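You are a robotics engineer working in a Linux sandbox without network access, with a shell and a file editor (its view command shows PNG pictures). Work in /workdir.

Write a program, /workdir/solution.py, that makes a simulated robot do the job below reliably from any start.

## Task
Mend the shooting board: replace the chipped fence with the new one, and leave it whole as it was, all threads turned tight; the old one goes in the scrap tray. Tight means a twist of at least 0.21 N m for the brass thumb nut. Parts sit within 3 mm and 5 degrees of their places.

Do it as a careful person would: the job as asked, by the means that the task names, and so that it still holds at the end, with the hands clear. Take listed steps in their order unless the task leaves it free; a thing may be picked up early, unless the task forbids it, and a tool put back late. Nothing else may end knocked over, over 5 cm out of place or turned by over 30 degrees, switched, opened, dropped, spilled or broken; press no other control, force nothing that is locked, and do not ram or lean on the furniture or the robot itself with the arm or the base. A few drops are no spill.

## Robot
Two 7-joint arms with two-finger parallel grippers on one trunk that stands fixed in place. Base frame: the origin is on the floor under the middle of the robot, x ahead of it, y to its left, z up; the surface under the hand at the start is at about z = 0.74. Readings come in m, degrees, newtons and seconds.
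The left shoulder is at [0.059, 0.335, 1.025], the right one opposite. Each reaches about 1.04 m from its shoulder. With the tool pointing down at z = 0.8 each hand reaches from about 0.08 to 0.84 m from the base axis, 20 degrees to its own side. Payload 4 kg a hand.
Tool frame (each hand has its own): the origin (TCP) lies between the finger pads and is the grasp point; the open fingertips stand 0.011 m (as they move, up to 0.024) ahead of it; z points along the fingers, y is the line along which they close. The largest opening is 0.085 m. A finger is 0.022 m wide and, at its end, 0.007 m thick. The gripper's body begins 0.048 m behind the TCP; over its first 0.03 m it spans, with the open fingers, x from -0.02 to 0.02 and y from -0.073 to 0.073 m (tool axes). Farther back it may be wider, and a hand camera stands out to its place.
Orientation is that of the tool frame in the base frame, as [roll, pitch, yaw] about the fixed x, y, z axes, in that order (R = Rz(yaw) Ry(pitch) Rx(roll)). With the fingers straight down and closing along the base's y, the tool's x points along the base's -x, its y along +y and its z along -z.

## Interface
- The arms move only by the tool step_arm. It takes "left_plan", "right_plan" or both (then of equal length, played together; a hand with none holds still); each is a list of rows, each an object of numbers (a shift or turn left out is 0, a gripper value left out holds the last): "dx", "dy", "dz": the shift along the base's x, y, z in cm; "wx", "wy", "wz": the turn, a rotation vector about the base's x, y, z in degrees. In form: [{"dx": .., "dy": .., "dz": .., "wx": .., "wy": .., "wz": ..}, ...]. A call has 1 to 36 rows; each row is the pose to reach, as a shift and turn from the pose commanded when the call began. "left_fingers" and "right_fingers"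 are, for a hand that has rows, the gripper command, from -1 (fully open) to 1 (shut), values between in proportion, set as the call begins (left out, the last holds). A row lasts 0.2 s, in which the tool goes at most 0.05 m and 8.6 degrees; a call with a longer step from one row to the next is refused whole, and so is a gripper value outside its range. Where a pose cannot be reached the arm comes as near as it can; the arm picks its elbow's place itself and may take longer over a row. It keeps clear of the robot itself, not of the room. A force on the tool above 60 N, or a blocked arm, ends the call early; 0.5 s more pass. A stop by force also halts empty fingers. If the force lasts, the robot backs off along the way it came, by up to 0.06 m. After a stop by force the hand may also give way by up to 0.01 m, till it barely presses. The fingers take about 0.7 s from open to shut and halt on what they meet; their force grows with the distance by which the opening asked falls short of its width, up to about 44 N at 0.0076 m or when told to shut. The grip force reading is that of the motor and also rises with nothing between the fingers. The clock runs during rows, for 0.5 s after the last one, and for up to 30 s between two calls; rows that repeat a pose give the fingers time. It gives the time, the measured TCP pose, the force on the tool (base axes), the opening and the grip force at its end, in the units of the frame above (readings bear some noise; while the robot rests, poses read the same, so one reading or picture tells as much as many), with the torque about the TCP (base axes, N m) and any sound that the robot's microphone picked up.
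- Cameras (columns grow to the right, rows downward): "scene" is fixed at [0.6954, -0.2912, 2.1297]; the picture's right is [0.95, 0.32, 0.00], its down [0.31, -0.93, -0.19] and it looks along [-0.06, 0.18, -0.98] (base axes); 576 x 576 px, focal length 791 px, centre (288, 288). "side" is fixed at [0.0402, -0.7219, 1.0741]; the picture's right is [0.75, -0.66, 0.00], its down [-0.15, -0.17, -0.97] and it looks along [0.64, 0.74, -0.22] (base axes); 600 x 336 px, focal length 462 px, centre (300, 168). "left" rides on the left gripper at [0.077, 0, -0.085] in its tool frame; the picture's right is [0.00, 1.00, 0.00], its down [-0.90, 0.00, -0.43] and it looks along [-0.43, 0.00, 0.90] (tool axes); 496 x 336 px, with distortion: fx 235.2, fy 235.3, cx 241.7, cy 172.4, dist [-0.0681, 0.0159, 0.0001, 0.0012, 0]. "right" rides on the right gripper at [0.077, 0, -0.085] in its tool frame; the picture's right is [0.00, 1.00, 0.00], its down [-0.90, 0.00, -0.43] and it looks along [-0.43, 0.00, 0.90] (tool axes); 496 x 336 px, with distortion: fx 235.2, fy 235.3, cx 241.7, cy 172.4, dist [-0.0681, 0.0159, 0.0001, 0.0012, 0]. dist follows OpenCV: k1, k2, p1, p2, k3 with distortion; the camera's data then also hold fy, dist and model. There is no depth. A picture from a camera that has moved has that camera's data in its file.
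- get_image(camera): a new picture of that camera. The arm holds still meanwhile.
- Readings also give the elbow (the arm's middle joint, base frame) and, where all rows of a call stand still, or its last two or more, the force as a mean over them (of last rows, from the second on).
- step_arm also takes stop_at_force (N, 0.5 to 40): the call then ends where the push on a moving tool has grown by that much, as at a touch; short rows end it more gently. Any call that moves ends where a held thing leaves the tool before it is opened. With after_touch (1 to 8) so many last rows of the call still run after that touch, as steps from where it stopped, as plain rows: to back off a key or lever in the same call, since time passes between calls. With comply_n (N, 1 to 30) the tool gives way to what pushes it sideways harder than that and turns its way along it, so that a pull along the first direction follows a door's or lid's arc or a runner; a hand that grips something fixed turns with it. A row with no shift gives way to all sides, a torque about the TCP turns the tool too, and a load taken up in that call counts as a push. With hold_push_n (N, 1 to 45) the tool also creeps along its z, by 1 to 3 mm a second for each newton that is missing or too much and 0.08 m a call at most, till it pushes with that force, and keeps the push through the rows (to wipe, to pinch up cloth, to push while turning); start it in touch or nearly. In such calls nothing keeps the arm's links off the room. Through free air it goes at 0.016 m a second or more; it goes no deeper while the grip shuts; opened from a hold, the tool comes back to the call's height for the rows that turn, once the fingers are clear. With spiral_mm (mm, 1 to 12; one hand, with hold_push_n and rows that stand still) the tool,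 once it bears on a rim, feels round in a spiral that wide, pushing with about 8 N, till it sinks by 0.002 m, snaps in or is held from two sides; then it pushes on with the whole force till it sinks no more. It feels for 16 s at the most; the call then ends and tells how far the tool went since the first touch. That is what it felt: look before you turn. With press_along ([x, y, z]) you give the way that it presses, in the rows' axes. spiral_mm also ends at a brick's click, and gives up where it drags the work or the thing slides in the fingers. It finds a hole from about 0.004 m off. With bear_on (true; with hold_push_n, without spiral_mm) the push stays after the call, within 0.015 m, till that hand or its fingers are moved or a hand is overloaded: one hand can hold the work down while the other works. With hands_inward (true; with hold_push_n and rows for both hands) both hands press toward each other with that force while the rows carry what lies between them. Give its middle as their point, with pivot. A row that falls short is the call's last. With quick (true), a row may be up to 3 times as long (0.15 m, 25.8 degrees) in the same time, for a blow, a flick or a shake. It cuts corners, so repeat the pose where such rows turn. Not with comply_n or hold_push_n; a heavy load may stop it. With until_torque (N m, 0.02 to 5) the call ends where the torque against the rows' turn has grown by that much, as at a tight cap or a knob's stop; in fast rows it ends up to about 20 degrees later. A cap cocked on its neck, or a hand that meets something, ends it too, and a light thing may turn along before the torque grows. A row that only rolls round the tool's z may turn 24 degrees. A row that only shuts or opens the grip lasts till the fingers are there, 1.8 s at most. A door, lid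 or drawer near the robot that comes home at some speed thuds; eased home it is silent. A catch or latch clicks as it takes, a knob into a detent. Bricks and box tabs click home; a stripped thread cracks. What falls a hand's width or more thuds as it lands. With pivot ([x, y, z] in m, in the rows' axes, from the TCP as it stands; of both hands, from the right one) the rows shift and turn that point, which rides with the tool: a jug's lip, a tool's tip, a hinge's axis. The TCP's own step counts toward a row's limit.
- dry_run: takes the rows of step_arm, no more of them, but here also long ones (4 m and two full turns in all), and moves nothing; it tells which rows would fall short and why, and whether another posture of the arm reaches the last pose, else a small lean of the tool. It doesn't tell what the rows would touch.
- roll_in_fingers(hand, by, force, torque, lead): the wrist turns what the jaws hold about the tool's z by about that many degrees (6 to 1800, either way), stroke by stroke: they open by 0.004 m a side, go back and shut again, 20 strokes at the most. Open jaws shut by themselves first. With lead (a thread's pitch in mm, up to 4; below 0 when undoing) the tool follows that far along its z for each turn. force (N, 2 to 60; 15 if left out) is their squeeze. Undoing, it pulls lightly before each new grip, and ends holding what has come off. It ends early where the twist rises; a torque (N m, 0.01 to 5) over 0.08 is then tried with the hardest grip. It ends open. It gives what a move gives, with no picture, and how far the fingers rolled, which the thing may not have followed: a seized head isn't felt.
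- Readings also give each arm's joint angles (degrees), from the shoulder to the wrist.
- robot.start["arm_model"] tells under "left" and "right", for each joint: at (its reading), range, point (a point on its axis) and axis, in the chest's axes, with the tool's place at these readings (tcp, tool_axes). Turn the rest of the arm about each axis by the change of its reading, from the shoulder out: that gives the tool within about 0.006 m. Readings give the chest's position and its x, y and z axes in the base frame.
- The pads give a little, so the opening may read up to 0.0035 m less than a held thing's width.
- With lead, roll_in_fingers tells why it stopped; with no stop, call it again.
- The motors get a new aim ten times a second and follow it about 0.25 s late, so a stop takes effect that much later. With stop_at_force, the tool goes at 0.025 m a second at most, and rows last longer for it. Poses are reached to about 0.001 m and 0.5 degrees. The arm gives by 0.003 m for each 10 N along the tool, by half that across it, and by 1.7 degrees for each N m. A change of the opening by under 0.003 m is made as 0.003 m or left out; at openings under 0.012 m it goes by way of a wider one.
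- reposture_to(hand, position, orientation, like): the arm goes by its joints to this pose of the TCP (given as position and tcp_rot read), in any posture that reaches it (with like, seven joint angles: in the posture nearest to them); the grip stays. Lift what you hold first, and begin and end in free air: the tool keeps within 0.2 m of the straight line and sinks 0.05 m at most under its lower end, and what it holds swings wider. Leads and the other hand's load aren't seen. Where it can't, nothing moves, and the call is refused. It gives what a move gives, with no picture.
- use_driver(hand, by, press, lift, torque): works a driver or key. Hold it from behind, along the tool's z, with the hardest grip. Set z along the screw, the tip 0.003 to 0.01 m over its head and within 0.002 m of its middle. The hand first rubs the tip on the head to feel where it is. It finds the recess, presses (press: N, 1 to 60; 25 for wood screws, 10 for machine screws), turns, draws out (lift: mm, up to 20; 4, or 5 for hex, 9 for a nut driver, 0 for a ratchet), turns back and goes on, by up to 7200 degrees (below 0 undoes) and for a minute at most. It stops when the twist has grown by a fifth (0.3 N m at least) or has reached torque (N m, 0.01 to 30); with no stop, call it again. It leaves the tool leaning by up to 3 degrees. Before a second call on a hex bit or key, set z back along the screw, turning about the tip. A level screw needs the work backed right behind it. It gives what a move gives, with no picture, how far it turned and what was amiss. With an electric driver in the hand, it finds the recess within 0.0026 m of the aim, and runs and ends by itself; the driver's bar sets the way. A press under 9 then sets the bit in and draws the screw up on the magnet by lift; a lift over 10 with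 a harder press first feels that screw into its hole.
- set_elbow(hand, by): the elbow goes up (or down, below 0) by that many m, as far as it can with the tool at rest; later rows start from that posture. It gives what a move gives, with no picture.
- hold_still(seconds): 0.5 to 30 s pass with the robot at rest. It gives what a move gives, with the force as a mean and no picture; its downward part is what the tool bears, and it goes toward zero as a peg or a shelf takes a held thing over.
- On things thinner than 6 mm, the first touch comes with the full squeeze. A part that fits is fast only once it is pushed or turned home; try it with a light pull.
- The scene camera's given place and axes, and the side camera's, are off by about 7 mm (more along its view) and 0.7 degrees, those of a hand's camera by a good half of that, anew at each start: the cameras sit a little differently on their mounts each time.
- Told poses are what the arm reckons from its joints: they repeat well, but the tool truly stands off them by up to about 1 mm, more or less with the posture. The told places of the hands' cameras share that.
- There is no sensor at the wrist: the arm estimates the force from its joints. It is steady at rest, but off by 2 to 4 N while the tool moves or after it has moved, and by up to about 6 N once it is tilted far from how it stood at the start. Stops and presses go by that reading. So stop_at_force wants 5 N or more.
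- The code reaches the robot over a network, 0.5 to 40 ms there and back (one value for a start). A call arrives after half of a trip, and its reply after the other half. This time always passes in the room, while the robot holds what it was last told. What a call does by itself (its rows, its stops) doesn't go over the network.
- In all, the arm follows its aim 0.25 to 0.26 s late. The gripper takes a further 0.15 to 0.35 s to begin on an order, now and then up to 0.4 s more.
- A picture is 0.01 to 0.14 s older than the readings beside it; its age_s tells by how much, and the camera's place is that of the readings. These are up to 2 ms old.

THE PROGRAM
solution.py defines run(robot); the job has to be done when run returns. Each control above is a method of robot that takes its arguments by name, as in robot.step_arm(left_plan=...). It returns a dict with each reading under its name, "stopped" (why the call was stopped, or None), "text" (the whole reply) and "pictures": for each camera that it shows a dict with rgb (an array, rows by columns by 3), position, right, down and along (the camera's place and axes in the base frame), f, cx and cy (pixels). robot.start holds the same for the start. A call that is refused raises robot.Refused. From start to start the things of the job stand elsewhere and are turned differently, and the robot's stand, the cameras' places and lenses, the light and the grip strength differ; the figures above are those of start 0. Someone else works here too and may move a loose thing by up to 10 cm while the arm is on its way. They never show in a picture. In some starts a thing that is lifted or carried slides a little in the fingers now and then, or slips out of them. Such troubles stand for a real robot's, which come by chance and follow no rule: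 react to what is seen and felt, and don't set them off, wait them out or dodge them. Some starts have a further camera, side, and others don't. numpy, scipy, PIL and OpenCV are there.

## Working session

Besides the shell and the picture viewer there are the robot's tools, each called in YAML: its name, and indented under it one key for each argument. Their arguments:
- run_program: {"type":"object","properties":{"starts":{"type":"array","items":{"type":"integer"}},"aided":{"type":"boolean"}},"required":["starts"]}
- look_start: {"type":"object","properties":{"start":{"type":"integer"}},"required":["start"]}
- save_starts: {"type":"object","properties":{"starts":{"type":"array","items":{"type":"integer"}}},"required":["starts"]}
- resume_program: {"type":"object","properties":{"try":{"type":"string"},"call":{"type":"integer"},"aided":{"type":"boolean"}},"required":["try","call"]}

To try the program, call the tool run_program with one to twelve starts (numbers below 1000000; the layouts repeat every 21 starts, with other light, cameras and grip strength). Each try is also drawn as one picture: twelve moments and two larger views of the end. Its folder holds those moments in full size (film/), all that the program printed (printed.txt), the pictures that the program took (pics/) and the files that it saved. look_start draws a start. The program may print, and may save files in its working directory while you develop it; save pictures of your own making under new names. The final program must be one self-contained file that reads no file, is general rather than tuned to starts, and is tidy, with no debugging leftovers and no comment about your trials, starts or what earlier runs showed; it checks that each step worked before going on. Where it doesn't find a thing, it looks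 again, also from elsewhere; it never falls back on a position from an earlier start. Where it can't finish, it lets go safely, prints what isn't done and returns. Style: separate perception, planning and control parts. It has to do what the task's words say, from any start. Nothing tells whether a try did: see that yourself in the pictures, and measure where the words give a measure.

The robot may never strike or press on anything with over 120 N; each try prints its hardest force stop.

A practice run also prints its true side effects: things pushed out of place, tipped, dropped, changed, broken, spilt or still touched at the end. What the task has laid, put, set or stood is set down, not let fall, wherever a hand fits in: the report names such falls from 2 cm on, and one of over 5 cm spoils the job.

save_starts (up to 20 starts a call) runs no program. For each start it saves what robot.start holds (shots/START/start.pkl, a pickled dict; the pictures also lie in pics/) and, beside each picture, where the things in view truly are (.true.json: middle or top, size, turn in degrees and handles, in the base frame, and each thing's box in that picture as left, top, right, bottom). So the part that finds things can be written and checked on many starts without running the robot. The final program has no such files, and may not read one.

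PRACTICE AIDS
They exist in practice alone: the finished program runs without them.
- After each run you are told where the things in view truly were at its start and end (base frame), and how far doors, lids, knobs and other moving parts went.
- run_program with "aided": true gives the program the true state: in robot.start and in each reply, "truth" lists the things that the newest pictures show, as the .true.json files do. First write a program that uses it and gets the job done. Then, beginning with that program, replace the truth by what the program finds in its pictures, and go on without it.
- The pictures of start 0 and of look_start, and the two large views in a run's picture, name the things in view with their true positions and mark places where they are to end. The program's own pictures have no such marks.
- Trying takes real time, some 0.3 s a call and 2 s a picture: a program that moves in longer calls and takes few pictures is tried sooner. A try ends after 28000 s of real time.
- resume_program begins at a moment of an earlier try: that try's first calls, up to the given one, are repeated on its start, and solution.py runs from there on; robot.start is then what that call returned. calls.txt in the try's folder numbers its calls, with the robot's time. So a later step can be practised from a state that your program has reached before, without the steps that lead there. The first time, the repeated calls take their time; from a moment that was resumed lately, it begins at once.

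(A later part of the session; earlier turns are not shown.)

```bash
cd /workdir; cat src/p1_geometry.py src/p3_planning.py
```

```text
"""Mend a shooting board: swap its chipped fence for the new one and tighten the thumb nuts again.

The file has five parts: geometry, perception (pictures to poses), planning (poses to hand paths),
control (hand paths to robot calls) and the job itself. Lengths are in metres, angles in degrees.
"""
import contextlib
import functools
import itertools

import cv2
import numpy as np
from scipy.optimize import least_squares
from scipy.spatial import ConvexHull
from scipy.spatial.transform import Rotation

# ======================================================================================================
# Geometry
# ======================================================================================================
# A pose is a 4 x 4 matrix. A thing's frame lies in the middle of its underside, z up, x along a fence.

TABLE_Z = 0.74
UP = np.array([0.0, 0.0, 1.0])


def pose(position=(0, 0, 0), rotation=None):
    matrix = np.eye(4)
    matrix[:3, 3] = position
    if rotation is not None:
        matrix[:3, :3] = rotation.as_matrix()
    return matrix


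def spin(axis, angle):
    return pose(rotation=Rotation.from_euler(axis, angle, degrees=True))


def level(x, y, z, yaw=0.0):
    return pose((x, y, z)) @ spin("z", yaw)


def inverse(frame):
    return np.linalg.inv(frame)


def place_of(frame):
    return frame[:3, 3].copy()


def tilt_of(frame):
    return np.degrees(np.arccos(np.clip(frame[2, 2], -1, 1)))


def bearing(direction):
    return np.degrees(np.arctan2(direction[1], direction[0]))


def yaw_of(frame):
    return bearing(frame[:, 0])


def wrap(angle, period=360.0):
    return (angle + period / 2) % period - period / 2


def transform(frame, points):
    return np.asarray(points) @ frame[:3, :3].T + frame[:3, 3]


def difference(frame, origin):
    """Shift and rotation vector, in base axes, that lead from origin to frame."""
    turn = Rotation.from_matrix(frame[:3, :3] @ origin[:3, :3].T).as_rotvec(degrees=True)
    return np.concatenate([frame[:3, 3] - origin[:3, 3], turn])


def is_near(frame, other, distance, angle=180):
    step = difference(frame, other)
    return np.linalg.norm(step[:3]) < distance and np.linalg.norm(step[3:]) <= angle


def displaced(frame, step):
    """The frame after a shift and a turn about its own origin, both in base axes."""
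    moved = frame.copy()
    moved[:3, 3] += step[:3]
    if len(step) == 6:
        moved[:3, :3] = Rotation.from_rotvec(step[3:], degrees=True).as_matrix() @ frame[:3, :3]
    return moved


def raised(frame, height):
    return displaced(frame, UP * height)


def rectangle(x0, x1, y0, y1):
    return np.array([[x0, y0], [x1, y0], [x1, y1], [x0, y1]])


def oblong(length, width):
    return rectangle(-length / 2, length / 2, -width / 2, width / 2)


def circle(radius, centre=(0, 0), corners=24):
    angles = np.linspace(0, 2 * np.pi, corners, endpoint=False)
    return np.column_stack([np.cos(angles), np.sin(angles)]) * radius + centre


def turned_about(frame, point, rotation):
    """A frame with this rotation in which a point, given in the frame's own axes, stays where it is."""
    return pose(transform(frame, point)) @ rotation @ pose(-np.asarray(point))


def pivot_of(start, end, angle):
    """The point, seen from above, about which a turn by angle leads from one pose to the other."""
    turn = spin("z", angle)[:2, :2]
    return np.linalg.solve(np.eye(2) - turn, end[:2, 3] - turn @ start[:2, 3])


def half_planes(polygon):
    """Outward normals and offsets of the sides of a counter-clockwise convex polygon."""
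    outward = (np.roll(polygon, -1, axis=0) - polygon)[:, ::-1] * (1, -1)
    outward /= np.linalg.norm(outward, axis=1)[:, None]
    return outward, (outward * polygon).sum(axis=1)


class Slab:
    """An upright convex prism. One without a colour is a bore or a mark, of which only the rims show.

    weight is how much its edges count when it is looked for in a picture.
    """

    def __init__(self, polygon, bottom, top, colour=None, weight=1.0):
        self.polygon, self.bottom, self.top, self.colour, self.weight = polygon, bottom, top, colour, weight
        self.corners = np.array([(*corner, z) for z in (bottom, top) for corner in polygon])
        outward, offsets = half_planes(polygon)
        self.normals = np.vstack([np.column_stack([outward, np.zeros(len(outward))]), UP, -UP])
        self.offsets = np.concatenate([offsets, [top, -bottom]])

    def edges(self):
        """Each edge's start and run, the normals of the two faces that meet in it and their runs from it."""
        count, rise = len(self.polygon), UP * (self.top - self.bottom)
        feet, breadth = self.corners[:count], np.ptp(self.polygon, axis=0).min()
        for index, foot in enumerate(feet):
            run, side = feet[(index + 1) % count] - foot, self.normals[index]
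            for start, cap, wall in ((foot, -UP, rise), (foot + rise, UP, -rise)):
                yield start, run, (cap, side if self.colour else cap), (-side * breadth, wall)
            if self.colour:
                yield foot, rise, (self.normals[(index - 1) % count], side), (feet[index - 1] - foot, run)

    def blocks(self, eye, points, margin):
        """Which lines of sight from eye to points pass through the slab, grown by margin."""
        rate = (points - eye) @ self.normals.T
        rate[np.abs(rate) < 1e-12] = 1e-12
        crossing = (self.offsets + margin - self.normals @ eye) / rate
        enter = np.where(rate < 0, crossing, 0.0).max(axis=1)
        leave = np.where(rate > 0, crossing, 1.0).min(axis=1)
        return np.maximum(enter, 0.0) < np.minimum(leave, 1.0)


class Shape:
    """Slabs, with points sampled along their edges."""

    def __init__(self, slabs, spacing):
        self.solids = [slab for slab in slabs if slab.colour]
        self.corners = np.vstack([slab.corners for slab in self.solids])
        samples = []
        for slab in slabs:
            for start, run, faces, spans in slab.edges():
                length = np.linalg.norm(run)
                count = max(1, round(length / spacing))
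                samples += [(start + run * (index + 0.5) / count, run / length, faces, spans, slab.weight,
                             slab.colour or "") for index in range(count)]
        self.points, self.tangents, self.faces, self.spans, self.weights, self.colours = map(np.array, zip(*samples))
        self.sharp = (self.faces[:, 0] * self.faces[:, 1]).sum(axis=1) < 0.5
        self.rounded = ~self.sharp & (self.colours != "")

    def blocks(self, frame, eye, points, margin):
        to_local = inverse(frame)
        eye, points = transform(to_local, eye), transform(to_local, points)
        return np.any([slab.blocks(eye, points, margin) for slab in self.solids], axis=0)


class Terrain:
    """The heights of the table and of things on it, given as (kind, pose) pairs, as seen from above."""

    def __init__(self, things):
        self.plateaus = []
        for kind, frame in things:
            for slab in kind.shape.solids:
                corners = transform(frame, slab.corners)
                flat = np.unique(corners[:, :2].round(4), axis=0)
                outline = flat[ConvexHull(flat).vertices]
                self.plateaus.append((flat.min(axis=0), flat.max(axis=0), *half_planes(outline), corners[:, 2].max()))

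    def heights(self, points, margin=0.0):
        """The greatest height within margin of each point."""
        flat, heights = np.asarray(points)[:, :2], np.full(len(points), TABLE_Z)
        for low, high, outward, offsets, top in self.plateaus:
            near = np.flatnonzero(((flat > low - margin) & (flat < high + margin)).all(axis=1))
            near = near[(flat[near] @ outward.T < offsets + margin).all(axis=1)]
            heights[near] = np.maximum(heights[near], top)
        return heights

    def rise_for(self, points, margin):
        """How far points must rise to be above everything within margin; negative if they are."""
        return (self.heights(points, margin) - points[:, 2]).max()


# ======================================================================================================
# Planning
# ======================================================================================================
# A hand's heading is the direction of its camera side. It is kept near the direction away from the
# shoulder, where the last joint has room both ways. Leaning tips the fingers toward the heading, which
# brings the wrist back within reach. A grip is the tool's pose in the frame of what it holds.

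CLEAR_Z = TABLE_Z + 0.107    # nothing on the board stands higher
GRIP_DEPTH = 0.016           # from the TCP to the middle of what the pads touch
GRIP_SINK = 0.009            # how far the fingertips reach below a thing's middle, where there is room
LEANS = (0, 8, 15, 25, -20, 40, 55, 68)


def tool_pose(point, heading, lean=0.0):
    """The tool pointing down with its grip at point."""
    return level(*point, heading) @ spin("y", -lean) @ spin("x", 180) @ pose((0, 0, -GRIP_DEPTH))


def heading_of(tool):
    return bearing(tool[:, 1]) + 90


def tool_round(point, heading, lean, width, sink=GRIP_SINK):
    """The tool pose with the pads on both sides of a point and their lowest corner sink below it."""
    reach = (fingertip(width) - GRIP_DEPTH) * np.cos(np.radians(lean)) + 0.011 * np.sin(np.radians(abs(lean)))
    return tool_pose(point + UP * (reach - sink), heading, lean)


@functools.lru_cache(maxsize=None)
def _hand_points(millimetres):
    body = [Slab(oblong(0.04, 0.146), -0.078, -0.048), Slab(oblong(0.08, 0.1), -0.14, -0.078),
            Slab(oblong(0.1, 0.1), -0.3, -0.14), Slab(rectangle(0.04, 0.1, -0.045, 0.045), -0.11, -0.07)]
    grids = []
    for slabs, spacing in ((finger_slabs(millimetres / 1000), 0.008), (body[:1], 0.01), (body[1:], 0.025)):
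        for slab in slabs:
            ticks = [np.linspace(low, high, int(np.ceil((high - low) / spacing)) + 1)
                     for low, high in zip(slab.corners.min(axis=0), slab.corners.max(axis=0))]
            grids.append(np.stack(np.meshgrid(*ticks), axis=-1).reshape(-1, 3))
    return np.vstack(grids)


def hand_points(*openings):
    """Points that fill the fingers at these openings, the gripper's body and its camera, in the tool frame."""
    return np.vstack([_hand_points(round(opening * 1000)) for opening in openings])


class Arm:
    """What one arm can reach."""

    def __init__(self, start, name):
        model = start["arm_model"][name]
        chest = pose(start["chest position"])
        chest[:3, :3] = np.array(start["chest axes"]).T
        self.shoulder, elbow, wrist = transform(chest, model["point"])[[1, 3, 5]]
        self.span = np.linalg.norm(elbow - self.shoulder) + np.linalg.norm(wrist - elbow) - 0.02
        self.wrist_to_tcp = np.linalg.norm(transform(chest, model["tcp"]) - wrist)
        self.roll_sign = -np.sign(np.dot(model["axis"][6], model["tool_axes"][2]))

    def reaches(self, tool):
        wrist = transform(tool, (0, 0, -self.wrist_to_tcp))
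        across = max(0.0, 0.15 - wrist[1] * np.sign(self.shoulder[1]))    # the trunk is in the way there
        return wrist[0] > 0.15 + min(0.8 * across, 0.2) and 0.3 < np.linalg.norm(wrist - self.shoulder) <= self.span

    def can_work(self, tool):
        """Whether the arm can come down to this pose with room to spare in its last joint."""
        return abs(self.twist(tool)) < 155 and self.reaches(tool) and self.reaches(raised(tool, 0.06))

    def within_reach(self, tool):
        """The tool pose, leant toward the shoulder as far as is needed to reach it with room to rise."""
        axis = spin("z", self.azimuth(tool))[:3, 1]
        leant = (displaced(tool, np.concatenate([np.zeros(3), -angle * axis])) for angle in range(40))
        return next((other for other in leant if self.reaches(raised(other, 0.04))), tool)

    def azimuth(self, frame):
        return bearing(place_of(frame) - self.shoulder)

    def twist(self, tool):
        """How far the hand is turned from the direction away from the shoulder."""
        return wrap(heading_of(tool) - self.azimuth(tool))

    def handiest(self, kind, frame, grip):
        """Of the poses in which a thing looks the same as at frame, the one that twists the wrist least."""
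        twist = self.twist(frame @ grip)
        period = kind.period or (0 if abs(frame[2, 2]) > 0.99 else 360)
        turn = spin("z", (wrap(twist, period) if period else 0.0) - twist)
        return turned_about(frame, kind.middle, turn @ pose(-place_of(frame)) @ frame)

    def viewpoint(self, kind, frame, distance):
        """A tool pose that points at a thing from this distance, or from as near as the arm gets."""
        azimuth = self.azimuth(frame)
        along = azimuth + wrap(yaw_of(frame) - azimuth, 180) if kind.period else azimuth
        stances = [(along, lean, 0) for lean in (0, 8, 15, 25)] + [(azimuth, lean, 0) for lean in (15, 25, 40)]
        stances += [(azimuth, 55, farther) for farther in (0, 0.05, 0.1, 0.2)]
        tools = (tool_pose(transform(frame, kind.middle), heading, lean) @ pose((0, 0, -distance - farther))
                 for heading, lean, farther in stances)
        return next((tool for tool in tools if self.reaches(tool)), None)

    def strokes_for(self, frame):
        """The lean and grip for turning a nut at this pose, and how far the hand can swing either way."""
        for lean in (0, 15, 25):
            grip = tool_round(NUT.middle, 0, lean, NUT.width)
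            middle = self.handiest(NUT, frame, grip)
            swings = [swing for swing in range(45, 121, 5)
                      if self.reaches(raised(middle, 0.01) @ spin("z", swing) @ grip)]
            if swings and self.can_work(middle @ grip):
                return lean, grip, max(swings)
        return None


def has_room(arm, tool, width, terrain, margin=0.002, gap=0.002):
    """Whether a hand that holds something this wide can come down to within gap of this pose and let go there."""
    return arm.can_work(tool) and terrain.rise_for(transform(tool, hand_points(width + 0.01)), margin) < gap


def tool_to_place(arm, kind, frame, grip, width, terrain, gap=0.002):
    """A tool pose that sets a held thing down at this pose or at one that looks the same; None if there is none."""
    tools = (place @ grip for place in (arm.handiest(kind, frame, grip), frame))
    return next((tool for tool in tools if has_room(arm, tool, width, terrain, gap=gap)), None)


class Grasp:
    """A way to take a thing: the tool's pose and lean, and the grip it gives once the thing is squeezed to frame.

    The fingers come down with opening, meet the thing at span and end at width.
    """

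    def __init__(self, tool, lean, openings, frame, awkwardness):
        self.tool, self.lean, self.awkwardness = tool, lean, awkwardness
        self.opening, self.span, self.width = openings
        self.grip = inverse(frame) @ tool


def sides_to_grip(arm, kind, frame):
    """Headings with which the fingers close on a thing's sides, each with its pose and width once squeezed."""
    if kind is NUT and abs(frame[2, 2]) > 0.99:
        tilt = spin("y", 0 if frame[2, 2] > 0 else 180)
        return [(heading, turned_about(frame, kind.middle, spin("z", heading) @ tilt), kind.width)
                for heading in arm.azimuth(frame) + np.arange(-120, 121, 15)]
    heading, width = bearing(frame[:, 2]), kind.width
    if kind is not NUT:
        heading, pitch, roll = Rotation.from_matrix(frame[:3, :3]).as_euler("ZYX", degrees=True)
        roll = round(roll / 90) * 90
        frame = turned_about(frame, kind.middle, spin("z", heading) @ spin("y", pitch) @ spin("x", roll))
        width = kind.height if roll % 180 else kind.width
    return [(heading, frame, width), (heading + 180, frame, width)]


def grasps(arm, kind, frame, terrain):
    """The ways in which a thing can be taken where it lies. Deep, upright grips about its middle are handiest."""
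    shares, leans = ((0, 0.12, -0.12), LEANS) if kind is NUT else ((0, 0.12, -0.12, 0.27, -0.27), LEANS[:-1])
    for (slack, cramp), share, lean, (heading, squeezed, width) in itertools.product(
            ((0.018, 0), (0.008, 2)), shares, leans, sides_to_grip(arm, kind, frame)):
        tool = tool_round(transform(squeezed, kind.middle + (share * kind.length, 0, 0)), heading, lean, width)
        if arm.can_work(tool):
            span = np.ptp(transform(frame, kind.shape.corners) @ tool[:3, 1])
            rise = max(0.0, terrain.rise_for(transform(tool, hand_points(span + slack, width)), 0.0015) + 0.0025)
            if rise <= GRIP_SINK:
                awkwardness = abs(arm.twist(tool)) / 70 + abs(share) * 12 + abs(lean) / 20 + rise / 0.002 + cramp
                yield Grasp(raised(tool, rise), lean, (span + slack, span, width), squeezed, awkwardness)


def better_attitudes(kind, frame):
    """Attitudes in which to set a thing down, best first, so that it is no worse off than at frame.

    A nut comes upright by quarter turns. A block on its side is leant over until it falls flat.
    """
    if kind is NUT:
        return [spin("y", tilt) for tilt in (0, 90, 180) if tilt < tilt_of(frame) + 50]
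    return [spin("x", roll) for roll in (0, 25, -25, 50, -50)]


def free_spots(kind, terrain, board, wish):
    """Level poses on the deck or on the table before it, nearest to a point first, with room around them."""
    offsets = np.mgrid[-30:31, -40:41].reshape(2, -1).T * 0.015
    footing = np.column_stack([oblong(max(0.8 * kind.length, 0.05), 0.05), np.zeros(4)])
    for x, y in wish[:2] + offsets[np.argsort(np.linalg.norm(offsets, axis=1))]:
        z = terrain.heights([(x, y)])[0]
        spot = level(x, y, z, yaw_of(board))
        if 0.29 < x - kind.length / 2 and x + kind.length / 2 < board[0, 3] + 0.13 and abs(y - board[1, 3]) < 0.42 \
                and min(z - TABLE_Z, abs(z - TABLE_Z - BOARD_TOP)) < 0.003 \
                and terrain.heights(transform(spot, footing)).min() > z - 0.002 \
                and terrain.rise_for(transform(spot, kind.shape.points), 0.02) < 0.002:
            yield spot


def turning_spots(arm, terrain, spots):
    """Those spots, each with a heading, at which the hand can lean far enough to give a nut a quarter turn."""
    for spot in spots:
        for twist in (60, 90, 30, -60):
            station = level(*place_of(spot), arm.azimuth(spot) + twist)
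            if all(has_room(arm, station @ tool_round(UP * 0.014, 0, lean, NUT.width), 0.045, terrain, 0.02)
                   for lean in (-20, 70, 25)):
                yield station
                break


def drag_for(arm, kind, frame, terrain):
    """A tool pose with the shut fingers on a thing's top, and a shift that takes it to where it can be gripped."""
    top = np.append(transform(frame, kind.middle)[:2], transform(frame, kind.shape.corners)[:, 2].max())
    headings = [heading for heading, _, _ in sides_to_grip(arm, kind, frame)] + [arm.azimuth(frame)]
    tools = (tool_round(top, heading, lean, 0, 0) for lean in (0, 15, 25, 40, 55) for heading in headings)
    tool = next((tool for tool in tools if has_room(arm, tool, -0.01, terrain, 0.001)), None)
    for distance, angle in itertools.product((0.04, 0.08, 0.2), range(0, 360, 30)) if tool is not None else ():
        shift = spin("z", arm.azimuth(frame) + 180 + angle)[:3, 0] * distance
        way = [displaced(frame, shift * share) for share in (0.2, 0.6, 1)]
        if all(abs(terrain.rise_for(transform(place, kind.shape.points), -0.002)) < 0.004 for place in way) \
                and all(any(grasps(arm, kind, place, terrain)) for place in way[1:]):
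            return tool, shift
    return None


def straight_path(start, goal, step=0.04, turn_step=8.0, swing=None):
    """Tool poses along a line; swing is the change of heading where the short way round is not meant."""
    if swing is None:
        swing = wrap(heading_of(goal) - heading_of(start))
    rest = difference(displaced(goal, [0, 0, 0, 0, 0, -swing]), start)
    rows = int(np.ceil(max(np.linalg.norm(rest[:3]) / step,
                           (abs(swing) + np.linalg.norm(rest[3:])) / turn_step, 1)))
    return [displaced(displaced(start, rest * share), [0, 0, 0, 0, 0, swing * share])
            for share in np.arange(1, rows + 1) / rows]


def arched_path(stations, needs, sag):
    """Tool poses that follow stations, rising in steps to the heights that these need and sinking after them.

    With sag they keep as low as the lower end; without, no lower than the stations.
    """
    needs = np.maximum(needs, min(stations[0][2, 3], stations[-1][2, 3]))
    needs = np.minimum(np.maximum.accumulate(needs), np.maximum.accumulate(needs[::-1])[::-1])
    path = [stations[0]]
    for before, after, need in zip(stations, stations[1:], np.maximum(needs[:-1], needs[1:])):
        corner, end = (raised(tool, need - tool[2, 3]) if sag or need > tool[2, 3] else tool
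                       for tool in (before, after))
        if abs(corner[2, 3] - path[-1][2, 3]) > 0.005:
            path += straight_path(path[-1], corner, 0.02)
        path += straight_path(path[-1], end, 0.045, 8.4)
    return path[1:]


def screw_path(start, centre, angle, rise=0.0, turn_step=8.0):
    """Tool poses that turn by angle about the upright through centre, rising evenly."""
    rows = max(1, int(np.ceil(abs(angle) / turn_step)))
    return [level(centre[0], centre[1], rise * share, angle * share) @ pose((-centre[0], -centre[1], 0)) @ start
            for share in np.arange(1, rows + 1) / rows]


def spiral_path(start, radius, pitch=0.0005, step=0.0007):
    """Tool poses in a widening spiral at one height, with small twists, to find holes by feel."""
    path = []
    for row in range(1, int(np.pi * radius ** 2 / pitch / step) + 2):
        angle = np.sqrt(4 * np.pi * row * step / pitch)
        size = pitch * angle / (2 * np.pi)
        twist = np.degrees(size / STUD_SPAN) * np.sin(row)
        path.append(displaced(start, np.array([size * np.cos(angle), size * np.sin(angle), 0, 0, 0, twist])))
    return path + [start]
```

```bash
cd /workdir; sed -n 1,380p src/p5_job.py
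```

```text
# ======================================================================================================
# The job
# ======================================================================================================

THREAD_TURN = 2160.0    # from a tight nut to one that lies loose on its stud's tip
THREAD = THREAD_TURN / 360 * PITCH
TIGHT_TWIST = 0.30      # N m, as read; well above the 0.21 asked for
PARKING_X = 0.38        # an idle hand waits this far ahead, in line with its shoulder
PARKING_JOINTS = (0.0, 17.0, 0.0, 93.0, 0.0, 85.0, 0.0)
ATTEMPTS = 10


class Thing:
    """A thing and where it is believed to be: on the table, or carried by the board or by a hand."""

    def __init__(self, kind, seat=None):
        self.kind, self.seat = kind, seat
        self.carrier, self.local, self.lost, self.fitted = None, None, True, False

    @property
    def frame(self):
        """The pose; None until the thing or what carries it has been seen."""
        if self.carrier is None:
            return self.local
        return None if self.carrier.frame is None else self.carrier.frame @ self.local

    def put_at(self, frame, carrier=None):
        self.carrier, self.lost, self.fitted = carrier, False, False
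        self.local = frame if carrier is None else inverse(carrier.frame) @ frame

    def lose(self):
        self.put_at(self.frame)
        self.lost = True


class Bench:
    """The things of the job, and the looking that keeps track of them."""

    LOOKOUTS = ((0.52, -0.05), (0.50, -0.33), (0.33, -0.10), (0.52, 0.12), (0.33, -0.38), (0.60, -0.20), (0.33, 0.15))

    def __init__(self, robot):
        self.robot = robot
        x, y = STUD_LINE
        bar_z = BOARD_TOP + OLD_FENCE.height
        self.board, self.tray = Thing(BOARD), Thing(TRAY)
        self.old, self.new = Thing(OLD_FENCE, pose((x, y, BOARD_TOP))), Thing(NEW_FENCE, pose((x, y, BOARD_TOP)))
        self.bar = Thing(BAR, pose((x, y, bar_z)))
        self.nuts = [Thing(NUT, pose((x + side * STUD_SPAN / 2, y, bar_z + BAR.height))) for side in (-1, 1)]
        self.things = [self.board, self.tray, self.old, self.new, self.bar, *self.nuts]
        for part in (self.old, self.bar, *self.nuts):
            self.seat(part)

    def seat(self, part, height=0.0):
        part.carrier, part.local, part.lost, part.fitted = self.board, raised(part.seat, height), False, True

    def lay(self, thing, frame):
        """Note that a thing lies at this pose; on the board, it goes along with that."""
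        if thing.seat is None:
            thing.put_at(level(*frame[:2, 3], TABLE_Z, yaw_of(frame)))
        else:
            x, y, _ = transform(inverse(self.board.frame), place_of(frame))
            thing.put_at(frame, self.board if abs(x) < BOARD.length / 2 and abs(y) < BOARD.width / 2 else None)

    def others(self, thing):
        """Everything else whose place is known, as (kind, pose) pairs."""
        return [(other.kind, other.frame) for other in self.things if other is not thing and not other.lost
                and not (other.carrier is self.board and self.board.lost)]

    def terrain(self, without=None, extra=()):
        """What a hand must pass over; a lost thing counts where it was last."""
        return Terrain([*extra] + [(thing.kind, thing.frame) for thing in self.things
                                   if thing is not without and thing.frame is not None])

    def is_in_tray(self, part):
        corners = transform(inverse(self.tray.frame) @ part.frame, part.kind.shape.corners)
        return not part.lost and (np.abs(corners) < (TRAY.length / 2, TRAY.width / 2, 0.05)).all() \
            and abs(wrap(tilt_of(part.frame), 90)) < 4

    def is_in_the_way(self, part):
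        """Whether a part lies where the fence, or the fingers that hold it, must go."""
        x, y, _ = transform(inverse(self.board.frame @ self.new.seat) @ part.frame, part.kind.shape.points).T
        return ((np.abs(x) < NEW_FENCE.length / 2 + 0.01) & (np.abs(y) < 0.036)).any()

    def loose_nut_beside(self, part):
        ground = Terrain([(part.kind, part.frame)])
        return next((nut for nut in self.nuts if nut is not part and not nut.lost and not nut.fitted
                     and ground.heights([place_of(nut.frame)], 0.05)[0] > TABLE_Z), None)

    def see_board(self, view):
        """Bring the board's pose up to date; tells whether it is where it was."""
        self.lay(self.board, self.board.frame)
        fit = fit_pose(view, BOARD, self.board.frame, (0.004, 0.004, 0.001, 0.25, 0.25, 2), self.others(self.board))
        if fit.good:
            self.board.put_at(fit.frame)
        return fit.good

    def is_seen_at(self, view, thing, frame, slack):
        """Whether a thing, whose ends may be hidden, is at this pose."""
        fit = fit_pose(view, thing.kind, frame, (0.001, slack, 0.002, 0.5, 1, 1), self.others(thing),
                       reaches=(7, 5, 3, 2, 2))
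        return fit.lengthwise_support > 0.65 and fit.colour > 0.5 and is_near(fit.frame, frame, slack, 4)

    def see_back_in_seat(self, view, thing):
        """Note if a block has slid down the studs into its seat; tells whether it has."""
        if thing not in (self.old, self.bar, self.new) or self.board.lost or thing is self.new and self.old.fitted:
            return False
        seated = self.is_seen_at(view, thing, self.board.frame @ thing.seat, 0.003)
        if seated:
            self.seat(thing)
        return seated

    def see_lying(self, view, thing):
        """Bring the pose of a loose thing up to date; tells whether it is in the picture."""
        if self.see_back_in_seat(view, thing):
            return True
        kind, others = thing.kind, self.others(thing)
        fit = settled(view, kind, fit_pose(view, kind, thing.frame, (0.004, 0.004, 0.003, 0.5, 0.5, 2), others), others)
        if fit.support < 0.85 or fit.colour < 0.7:
            fit = best_fit([fit, discover(view, kind, others)])
        if fit.good:
            self.lay(thing, fit.frame)
        return fit.good

    def see_load(self, view, hand):
        """Measure how the held thing lies in the fingers, where it may have slid or tipped; tells whether it could."""
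        part = hand.load
        spread, reaches = (0.002, 0.002, 0.003, 0.4, 0.5, 1), (6, 4, 3, 2, 2)
        fit = fit_pose(view, part.kind, part.frame, spread, reaches=reaches)
        if fit.support < 0.85:
            slid = best_fit(fit_pose(view, part.kind, raised(part.frame, rise), spread, reaches=reaches)
                            for rise in (0.004, -0.004, -0.008, -0.012))
            fit = slid if slid.support > fit.support + 0.05 else fit
        if fit.support < 0.7:
            guesses = [part.frame @ pose((x, 0, z)) @ spin("y", pitch)
                       for x in (0, -0.008, 0.008) for z in (0, -0.008) for pitch in (0, -10, 10, -25, 25)]
            tipped = best_fit(fit_pose(view, part.kind, guess, (0.006, 0.002, 0.004, 0.5, 6, 1)) for guess in guesses)
            fit = tipped if tipped.support > fit.support + 0.15 else fit
        if fit.good:
            part.put_at(fit.frame, hand)
        return fit.good

    def search(self, hand, thing, not_at=()):
        """Look for a thing from above the table, from one place after another."""
        thing.lost = True
        for view in self._overviews(hand, thing):
            if self.see_back_in_seat(view, thing):
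                return
            fit = discover(view, thing.kind, self.others(thing))
            if fit.support > 0.68 and fit.colour > 0.65 and fit.spill < 0.5 \
                    and all(np.linalg.norm(fit.frame[:2, 3] - frame[:2, 3]) > 0.03 for frame in not_at):
                self.lay(thing, fit.frame)
                return
        raise Trouble(f"the {thing.kind.name} is nowhere to be seen")

    def _overviews(self, hand, thing):
        tools = [tool_pose((x, y, TABLE_Z + 0.33), 0, 25) for x, y in self.LOOKOUTS]
        if thing.local is not None:
            x, y = thing.frame[:2, 3]
            tools.sort(key=lambda tool: np.hypot(tool[0, 3] + 0.08 - x, tool[1, 3] - y))
            if thing.seat is not None:
                tools.insert(0, hand.arm.viewpoint(NUT, level(x, y, TABLE_Z + 0.04), 0.16))
        for tool in tools:
            if tool is not None and hand.arm.reaches(tool):
                with contextlib.suppress(FellShort):
                    hand.travel(tool, hand.FULL_OPENING)
                yield hand.look()
        yield View(self.robot.get_image(camera="scene")["pictures"]["scene"])


class Handler:
    """What one hand does with the things on the bench."""

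    def __init__(self, robot, name, bench):
        self.bench, self.hand = bench, Hand(robot, name, bench.terrain)
        self.arm, self.side = self.hand.arm, np.sign(self.hand.arm.shoulder[1])
        self.snags, self.bad_spots = [], []

    # ---- Looking ------------------------------------------------------------------------------------

    def park(self):
        """Send the empty hand out of the way, with the arm in a posture that leaves every joint room."""
        hand, goal = self.hand, tool_pose((PARKING_X, self.arm.shoulder[1], TABLE_Z + 0.28), 0, -15)
        with contextlib.suppress(FellShort):
            hand.travel(goal, Hand.FULL_OPENING)
        if not is_near(hand.frame, goal, 0.01) or np.abs(hand.joints - PARKING_JOINTS).max() > 35:
            hand.unwind(goal, PARKING_JOINTS)
        hand.shortfalls = 0

    def calibrate(self):
        """Find how the hand's camera sits by looking at the board from three sides."""
        hand, bench, board, views = self.hand, self.bench, self.bench.board, []
        if board.lost:
            bench.search(hand, board)
        hand.mount = np.eye(4)
        for swing in (-100, 0, 100):
            eye = board.frame @ pose((-0.02, self.side * 0.04, 0))
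            tool = level(*eye[:2, 3], TABLE_Z, self.arm.azimuth(eye) + swing) @ tool_pose((-0.075, 0, 0.135), 0)
            while not self.arm.reaches(tool):
                tool = displaced(tool, 0.01 * (self.arm.shoulder - place_of(tool)) * (1, 1, 0))
            hand.travel(tool)
            views.append(hand.look())
        for offset in (0.007, 0.003):
            guesses = [displaced(board.frame, (x * offset, y * offset, 0)) for x in (-1, 0, 1) for y in (-1, 0, 1)]
            fits = [best_fit(fit_pose(view, BOARD, guess, (0.008, 0.008, 0.005, 0.8, 0.8, 3), bench.others(board))
                             for guess in guesses) for view in views]
            mount, frame, misfit = calibrate_mount(views, fits)
            board.put_at(frame)
            for view in views:
                view.camera = view.told @ mount
        if misfit > 2.5 or sum(fit.good for fit in fits) < 2:
            board.lose()
            raise Trouble("the views of the board do not agree")
        hand.mount, hand.calibrated = mount, True

    def find(self, thing):
        """Bring the open hand close over a thing, looking until it is seen where it was expected."""
        hand, bench, not_at = self.hand, self.bench, []
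        for _ in range(6):
            if bench.board.lost:
                bench.search(hand, bench.board)
            searched = thing.lost
            if searched:
                bench.search(hand, thing, not_at)
            expected = thing.frame
            viewpoint = self.arm.viewpoint(thing.kind, expected, max(0.055, thing.kind.width))
            if viewpoint is None:
                thing.lose()
                raise Trouble(f"the {thing.kind.name} is out of reach")
            hand.travel(viewpoint, min(thing.kind.width + 0.026, Hand.FULL_OPENING))
            view = hand.look()
            if thing.fitted:
                bench.board.lost = not bench.see_board(view)
                if not bench.board.lost:
                    return
            elif not bench.see_lying(view, thing):
                not_at += [expected] * searched
                thing.lose()
            elif np.linalg.norm(transform(thing.frame, thing.kind.middle)
                                - transform(expected, thing.kind.middle)) < 0.012:
                return
        raise Trouble(f"the {thing.kind.name} does not stay in one place")

    # ---- Taking and putting down --------------------------------------------------------------------

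    def grasps(self, part):
        """The ways to take a part, handiest first, less those that the hand has failed to get into."""
        return sorted((grasp for grasp in grasps(self.arm, part.kind, part.frame, self.bench.terrain(part))
                       if not any(is_near(grasp.tool, snag, 0.012, 15) for snag in self.snags)),
                      key=lambda grasp: grasp.awkwardness)

    def reach_down(self, tool, opening):
        """Come down on a tool pose from above, feeling for anything in the way."""
        hand = self.hand
        self.snags.append(tool)
        hand.travel(tool, opening)
        if not hand.move(tool, step=0.005, stop_at_force=10) and hand.frame[2, 3] > tool[2, 3] + 0.002:
            hand.move(raised(hand.aim, 0.03))
            raise Trouble("the fingers met something on their way down")
        self.snags.pop()

    def take(self, part, grasp):
        hand = self.hand
        self.reach_down(grasp.tool, grasp.opening)
        if not hand.grip(grasp.width, grasp.span):
            hand.set_fingers(grasp.opening)
            hand.back_off(0.03)
            raise Trouble(f"the fingers did not close on the {part.kind.name}")
        askew = hand.opening > grasp.width + 0.003
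        local = inverse(hand.frame) @ (part.frame if askew else grasp.tool @ inverse(grasp.grip))
        local[1, 3] -= transform(local, part.kind.middle)[1]
        if part.kind is NUT and is_near(part.frame, self.bench.board.frame @ part.seat, 0.012) and not hand.comes_up():
            hand.release()
            hand.back_off(0.03)
            self.bench.seat(part, THREAD)
            raise Trouble("the nut is on its thread")
        part.put_at(hand.frame @ local, hand)
        hand.load, self.snags = part, []
        self.lift()
        if askew:
            raise Trouble(f"the {part.kind.name} is held by its corners")

    def lift(self):
        """Raise the load straight up until it is seen to be clear of everything near it."""
        hand, part = self.hand, self.hand.load
        start = raised(hand.relaxed(), max(0.0, hand.lag()))
        hand.follow([start])
        for extra in (0, 0.01, 0.01):
            if not hand.move(hand.above(raised(hand.aim, extra)), step=0.005, stop_at_force=12):
                hand.move(start, step=0.005, stop_at_force=15)
                hand.release()
                hand.back_off(0.03)
                raise Trouble(f"the {part.kind.name} sticks")
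            if self.bench.see_load(hand.look(), hand) and hand.above(hand.aim)[2, 3] < hand.aim[2, 3] + 0.005:
                return

    def pick(self, part, goal, suits=lambda grasp: True):
        """Take a part in a suitable grasp with which it can be put at goal, first setting it right if need be."""
        for _ in range(6):
            self.find(part)
            terrain = self.bench.terrain(part)
            for grasp in self.grasps(part) if tilt_of(part.frame) < 12 else ():
                if abs(grasp.grip[0, 3]) < 0.035 and suits(grasp) \
                        and tool_to_place(self.arm, part.kind, goal, grasp.grip, grasp.width, terrain) is not None:
                    self.take(part, grasp)
                    return
            before_board = transform(self.bench.board.frame, (-0.24, self.side * 0.1, 0))
            self.set_right(part, place_of(part.frame) if part.kind is NUT else before_board)
        raise Trouble(f"the {part.kind.name} cannot be taken")

    def spots_for(self, part, wish):
        bench = self.bench
        reserved = [(NEW_FENCE, bench.board.frame @ bench.new.seat)] + self.bad_spots
        other_hand = (PARKING_X, -self.arm.shoulder[1])
        return (spot for spot in free_spots(part.kind, bench.terrain(part, reserved), bench.board.frame, wish)
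                if np.linalg.norm(spot[:2, 3] - other_hand) > 0.27)

    def placement(self, part, grips, spots):
        """The best way to set a part on a spot with one of these (grip, width) pairs: its index and the tool pose."""
        terrain = self.bench.terrain(part)
        for attitude, spot in itertools.product(better_attitudes(part.kind, part.frame), spots):
            frame = part.kind.resting(*place_of(spot), spin("z", yaw_of(spot)) @ attitude)
            for index, (grip, width) in enumerate(grips):
                tool = tool_to_place(self.arm, part.kind, frame, grip, width, terrain)
                if tool is not None:
                    return index, tool
        return None, None

    def set_right(self, part, wish):
        """Bring a part that lies badly one step nearer to lying the right way up, in the open near a point."""
        terrain, options, spots = self.bench.terrain(part), self.grasps(part), self.spots_for(part, wish)
        if part.kind is NUT:
            spots = turning_spots(self.arm, terrain, spots)
        index, tool = self.placement(part, [(grasp.grip, grasp.width) for grasp in options],
                                     itertools.islice(spots, 4))
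        if tool is not None:
            self.take(part, options[index])
            self.put(tool @ inverse(options[index].grip))
            return
        self.snags, plan = [], drag_for(self.arm, part.kind, part.frame, terrain)
        neighbour = self.bench.loose_nut_beside(part)
        if plan is not None:
            self.drag(part, *plan)
        elif neighbour is not None and part.kind is not NUT:
            self.find(neighbour)
            self.set_right(neighbour, transform(self.bench.board.frame, (0.03, 0.1, 0)))
        else:
            raise Trouble(f"there is no getting at the {part.kind.name}")

    def drag(self, part, tool, shift):
        """Draw a part along with the shut fingertips on its top."""
        hand = self.hand
        hand.set_fingers(0.0)
        hand.travel(tool)
        hand.touch_down(raised(tool, -0.004))
        hand.move(raised(hand.aim, hand.lag() - 0.002))
        hand.move(displaced(hand.aim, shift), step=0.004)
        hand.move(raised(hand.aim, 0.03))
        self.bench.lay(part, displaced(part.frame, shift))

    def tool_for(self, frame):
        """The tool pose that puts the load at this pose, or at one that looks the same."""
        hand = self.hand
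        kind, grip, terrain = hand.load.kind, inverse(hand.load.local), self.bench.terrain(hand.load)
        tools = (tool_to_place(self.arm, kind, frame, grip, hand.width, terrain, gap) for gap in (0.002, 0.008))
        return next((tool for tool in tools if tool is not None), self.arm.handiest(kind, frame, grip) @ grip)

    def carry_over(self, frame):
        """Bring the load over this pose, allowing for how it has slid in the fingers. Returns the last view."""
        hand = self.hand
        for _ in range(3):
            goal = self.tool_for(frame)
            hand.travel(goal)
            view = hand.look()
            if self.bench.see_load(view, hand) and is_near(self.tool_for(frame), goal, 0.003, 2):
                break
        return view

    def set_down(self, frame):
```

```bash
cd /workdir; sed -n 381,700p src/p5_job.py
```

```text
        """Lower the load from over this pose until it touches, let go and come away."""
        hand, part, goal = self.hand, self.hand.load, self.tool_for(frame)
        if not hand.touch_down(raised(goal, -0.008)) or hand.frame[2, 3] > goal[2, 3] + 0.009:
            self.bad_spots.append((part.kind, frame))
            hand.move(raised(hand.aim, 0.02), step=0.01)
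            raise Trouble(f"the {part.kind.name} did not come to rest where it should")
        placed = goal @ part.local
        hand.move(raised(hand.aim, hand.lag() - 0.0005))
        hand.release()
        self.bench.lay(part, placed)
        hand.back_off(0.055)
        if not self.bench.see_lying(hand.look(), part):
            part.lose()

    def put(self, frame):
        """Bring the load to this pose and leave it there. A place that the hand does not get to is not tried again."""
        try:
            self.carry_over(frame)
        except FellShort:
            self.bad_spots.append((self.hand.load.kind, frame))
            raise
        self.set_down(frame)

    def lay_aside(self, wish):
        """Set the load down on the free spot nearest to a point."""
        hand, part = self.hand, self.hand.load
        _, tool = self.placement(part, [(inverse(part.local), hand.width)],
                                 itertools.islice(self.spots_for(part, wish), 150))
        if tool is None:
            raise Trouble(f"there is no room for the {part.kind.name}")
        self.put(tool @ part.local)

    def empty(self):
        """Lay aside what is still held; if that keeps failing, lower it until it touches and let go there."""
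        hand = self.hand
        for _ in range(3):
            if hand.load is None:
                return
            with contextlib.suppress(Trouble):
                self.lift()
                self.lay_aside(place_of(hand.frame))
        part = hand.load
        if part is not None:
            hand.touch_down(raised(hand.aim, TABLE_Z - part.kind.lowest_z(part.frame)))
            hand.release()
            part.lose()
            hand.back_off(0.055)

    # ---- Onto the studs -----------------------------------------------------------------------------

    def line_up(self, seat, height):
        """Hold the load over its seat with its underside at this height above the board's underside."""
        hand, bench, station = self.hand, self.bench, raised(seat, height - seat[2, 3])
        for _ in range(8):
            view = hand.look()
            if not bench.see_load(view, hand):
                raise Trouble(f"the {hand.load.kind.name} cannot be made out in the fingers")
            if not bench.see_board(view):
                self.lift()
                raise Trouble("the board has moved")
            error = difference(self.tool_for(bench.board.frame @ station), hand.frame)
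            if np.linalg.norm(error[:2]) > 0.01:
                return False
            if np.linalg.norm(error[:2]) < 0.0004 and abs(error[2]) < 0.002 and np.abs(error[3:]).max() < 0.5:
                break
            hand.move(displaced(hand.aim, error), step=0.005, stop_at_force=8)
        return True

    def slide_on(self, seat):
        """Bring the load down over the stud or studs until it rests on its seat."""
        hand, part, board = self.hand, self.hand.load, self.bench.board

        def height():
            return (inverse(board.frame) @ part.frame)[2, 3]

        for radius in (0.0012, 0.0018, 0.0018, 0.0025, 0.003):
            hand.travel(self.tool_for(board.frame @ seat))
            if not self.line_up(seat, STUD_TOP + 0.003):
                continue
            for _ in range(6):
                hand.ease_down(height() - seat[2, 3] + 0.004)
                if height() < seat[2, 3] + 0.002:
                    return
                if hand.feel_round(radius if height() > STUD_TOP - 0.002 else 0.0009):
                    continue
                if height() > STUD_TOP - 0.002:
                    break
                hand.move(raised(hand.aim, hand.lag() + 0.002))
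                if not self.line_up(seat, height()):
                    break
            self.lift()
        raise Trouble(f"the {part.kind.name} does not go over the studs")

    def check_seated(self, parts):
        """Make sure in a picture that these parts sit in their places."""
        bench, view = self.bench, self.hand.look()
        if not bench.see_board(view):
            bench.board.lost = True
            raise Trouble("the board has moved")
        for part in parts:
            if not bench.is_seen_at(view, part, part.frame, 0.003):
                raise Trouble(f"the {part.kind.name} does not sit in its place")

    # ---- Threads ------------------------------------------------------------------------------------

    def strokes_for(self, nut):
        strokes = self.arm.strokes_for(self.bench.board.frame @ nut.seat)
        if strokes is None:
            raise Trouble("the stud is out of reach")
        return strokes

    def reach_round(self, nut):
        """Put the open fingers round a nut on its stud."""
        self.find(nut)
        _, grip, _ = self.strokes_for(nut)
        self.reach_down(level(*place_of(nut.frame), self.arm.azimuth(nut.frame)) @ grip, NUT.width + 0.014)

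    def swing_to(self, nut, grip, twist):
        """With the open fingers round a nut, turn the hand to this twist and close on it again."""
        hand, frame = self.hand, level(*place_of(nut.frame), self.arm.azimuth(nut.frame))
        now = wrap(heading_of(hand.aim) - yaw_of(frame))
        start = frame @ spin("z", now) @ grip
        path = [] if is_near(start, hand.aim, 0.01, 4) else straight_path(hand.aim, start, 0.005, 5)
        path += screw_path(start, frame[:2, 3], twist - now, turn_step=20)
        if not hand.follow(path, quick=True) or not hand.grip(NUT.width):
            hand.release()
            hand.back_off(0.03)
            raise Trouble("the fingers did not close on the nut")

    def turn(self, nut, angle, **options):
        """Turn the gripped nut, following its thread up or down. Returns the angle turned."""
        hand, board = self.hand, self.bench.board
        height, start, centre = nut.local[2, 3] - nut.seat[2, 3], hand.frame, nut.frame[:2, 3]

        def height_after(turned):
            return np.clip(height + turned / 360 * PITCH, 0, THREAD)

        if not hand.follow(screw_path(hand.relaxed(), centre, angle, height_after(angle) - height), **options):
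            angle = angle / 2 + wrap(heading_of(hand.aim) - heading_of(start) - angle / 2)
        elif abs(angle) > 80:    # the stud makes the hand turn about its true place
            board.local = displaced(board.local, np.append(0.6 * (pivot_of(start, hand.frame, angle) - centre), 0))
        self.bench.seat(nut, height_after(angle))
        return angle

    def unscrew(self, nut):
        """Undo a nut stroke by stroke and lift it off."""
        hand = self.hand
        self.reach_round(nut)
        _, grip, swing = self.strokes_for(nut)
        for _ in range(int(1.5 * THREAD_TURN / (2 * swing))):
            self.swing_to(nut, grip, -swing)
            at_tip = nut.local[2, 3] - nut.seat[2, 3] > (THREAD_TURN - swing) / 360 * PITCH
            self.turn(nut, swing if at_tip else 2 * swing)
            if at_tip:
                loose = inverse(hand.frame) @ level(*place_of(nut.frame), heading_of(hand.frame))
                if hand.comes_up():
                    nut.put_at(hand.frame @ loose, hand)
                    hand.load = nut
                    self.lift()
                    return
                self.turn(nut, swing)
            hand.release()
        raise Trouble("the nut does not come off")

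    def start_thread(self, nut):
        """Put the held nut on its stud's tip and turn it until a pull shows that the thread has caught."""
        hand, swing = self.hand, min(self.strokes_for(nut)[2], 70)
        for _ in range(4):
            self.slide_on(raised(nut.seat, THREAD))
            hand.move(raised(hand.aim, hand.lag() - 0.001))
            hand.follow(screw_path(hand.aim, nut.frame[:2, 3], -swing, -swing / 360 * PITCH))
            if not hand.comes_up():
                hand.release()
                self.bench.seat(nut, THREAD - swing / 360 * PITCH)
                return
            self.lift()
        raise Trouble("the thread does not catch")

    def tighten(self, nut):
        """Run a nut down stroke by stroke until the twist it holds is measured to be tight."""
        hand, (_, grip, swing) = self.hand, self.strokes_for(nut)
        for _ in range(int(1.5 * THREAD_TURN / (2 * swing)) + 4):
            self.swing_to(nut, grip, swing)
            room = 2 * swing
            if (nut.local[2, 3] - nut.seat[2, 3]) / PITCH * 360 - 180 > room:
                self.turn(nut, -room)
                hand.release()
                continue
            twists = []
            room += self.turn(nut, 16 - room, until_torque=0.35)
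            while room >= 4 and len(twists) < 10 and (len(twists) < 3 or np.mean(twists[-3:]) < TIGHT_TWIST + 0.05):
                room += self.turn(nut, -4)
                twists.append(hand.torque[2])
            loaded = hand.torque[2]
            hand.release()
            if loaded - hand.torque[2] > TIGHT_TWIST:
                self.bench.seat(nut)
                return
        raise Trouble("the nut does not get tight")


class Job:
    """The steps of the repair. Each can be begun afresh after a Trouble."""

    def __init__(self, robot):
        self.robot, self.bench = robot, Bench(robot)
        self.right, self.left = Handler(robot, "right", self.bench), Handler(robot, "left", self.bench)

    def steps(self):
        bench = self.bench
        near, far = bench.nuts
        return [("find the board, the scrap tray and the new fence", self.survey),
                ("take off the near nut", lambda: self.take_off(near, (-0.01, 0.0))),
                ("take off the far nut", lambda: self.take_off(far, (0.06, 0.0))),
                ("take off the clamping bar", lambda: self.take_off(bench.bar, (0.03, -0.136))),
                ("take off the chipped fence", lambda: self.take_off(bench.old, (0.03, 0.07))),
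                ("lay the chipped fence in the scrap tray", self.scrap),
                ("fit the new fence", lambda: self.fit_block(bench.new)),
                ("fit the clamping bar", lambda: self.fit_block(bench.bar)),
                ("screw on and tighten the far nut", lambda: self.fit_nut(far)),
                ("screw on and tighten the near nut", lambda: self.fit_nut(near)),
                ("check the mended board", self.inspect)]

    def survey(self):
        self.left.park()
        self.right.park()
        if not self.right.hand.calibrated:
            self.right.calibrate()
        for thing in (self.bench.tray, self.bench.new):
            if thing.lost:
                self.bench.search(self.right.hand, thing)

    def take_off(self, part, aside):
        """Take a part off the studs and lay it on the deck, near a point given in the board's frame."""
        right, bench = self.right, self.bench
        if part.lost:
            right.find(part)
        if part.kind is NUT and part.fitted:
            right.unscrew(part)
        elif bench.is_in_the_way(part) or part is bench.old and part.frame[1, 3] < bench.board.frame[1, 3] - 0.07:
            right.pick(part, bench.board.frame @ pose((*aside, BOARD_TOP + 0.02)))
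        else:
            return
        right.lay_aside(transform(bench.board.frame, (*aside, 0)))

    def scrap(self):
        left, bench = self.left, self.bench
        self.right.park()
        if not left.hand.calibrated:
            left.calibrate()
        left.find(bench.tray)
        left.find(bench.old)
        if bench.is_in_tray(bench.old):
            return
        floor = raised(bench.tray.frame, TRAY_FLOOR)
        left.pick(bench.old, floor)
        for place in (bench.old.frame, floor):    # held askew, it cannot fall into the gap beside the tray
            left.hand.travel(left.arm.within_reach(left.tool_for(level(*place_of(place), yaw_of(floor) - 45))))
        if not bench.is_seen_at(left.carry_over(floor), bench.tray, bench.tray.frame, 0.008):
            raise Trouble("the scrap tray has been moved")
        left.set_down(floor)
        if not bench.is_in_tray(bench.old):
            raise Trouble("the chipped fence is not in the tray")

    def fit_block(self, part):
        right, bench = self.right, self.bench
        self.left.park()
        right.pick(part, bench.board.frame @ part.seat)
        right.slide_on(part.seat)
        right.hand.release()
        bench.seat(part)
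        right.hand.back_off(0.06)
        right.check_seated([part])

    def fit_nut(self, nut):
        right = self.right
        if nut.fitted:
            right.reach_round(nut)
        else:
            lean = right.strokes_for(nut)[0]
            right.pick(nut, self.bench.board.frame @ nut.seat, lambda grasp: lean <= grasp.lean <= 25)
            right.start_thread(nut)
        right.tighten(nut)
        right.hand.back_off(0.04)

    def inspect(self):
        right, bench = self.right, self.bench
        right.find(bench.bar)
        right.hand.travel(right.arm.viewpoint(BAR, bench.bar.frame, 0.09), Hand.FULL_OPENING)
        right.check_seated([bench.bar, *bench.nuts])

    def recover(self):
        """Lay down what is still held, and straighten out an arm that keeps falling short."""
        for handler in (self.left, self.right):
            handler.empty()
            if handler.hand.shortfalls > 1:
                handler.park()

    def attempt(self, step):
        """Do a step, beginning afresh with empty hands after a trouble; tells whether it got done."""
        for _ in range(ATTEMPTS):
            try:
                self.recover()
                step()
                return True
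            except (Trouble, self.robot.Refused) as trouble:
                print(f"Trouble: {trouble}.")
        return False

    def run(self):
        steps = self.steps()
        while steps and self.attempt(steps[0][1]):
            steps.pop(0)
        self.attempt(self.left.park)
        self.attempt(self.right.park)
        print("Not done: " + "; ".join(name for name, _ in steps) + "." if steps else "The board is mended.")


def run(robot):
    Job(robot).run()
```

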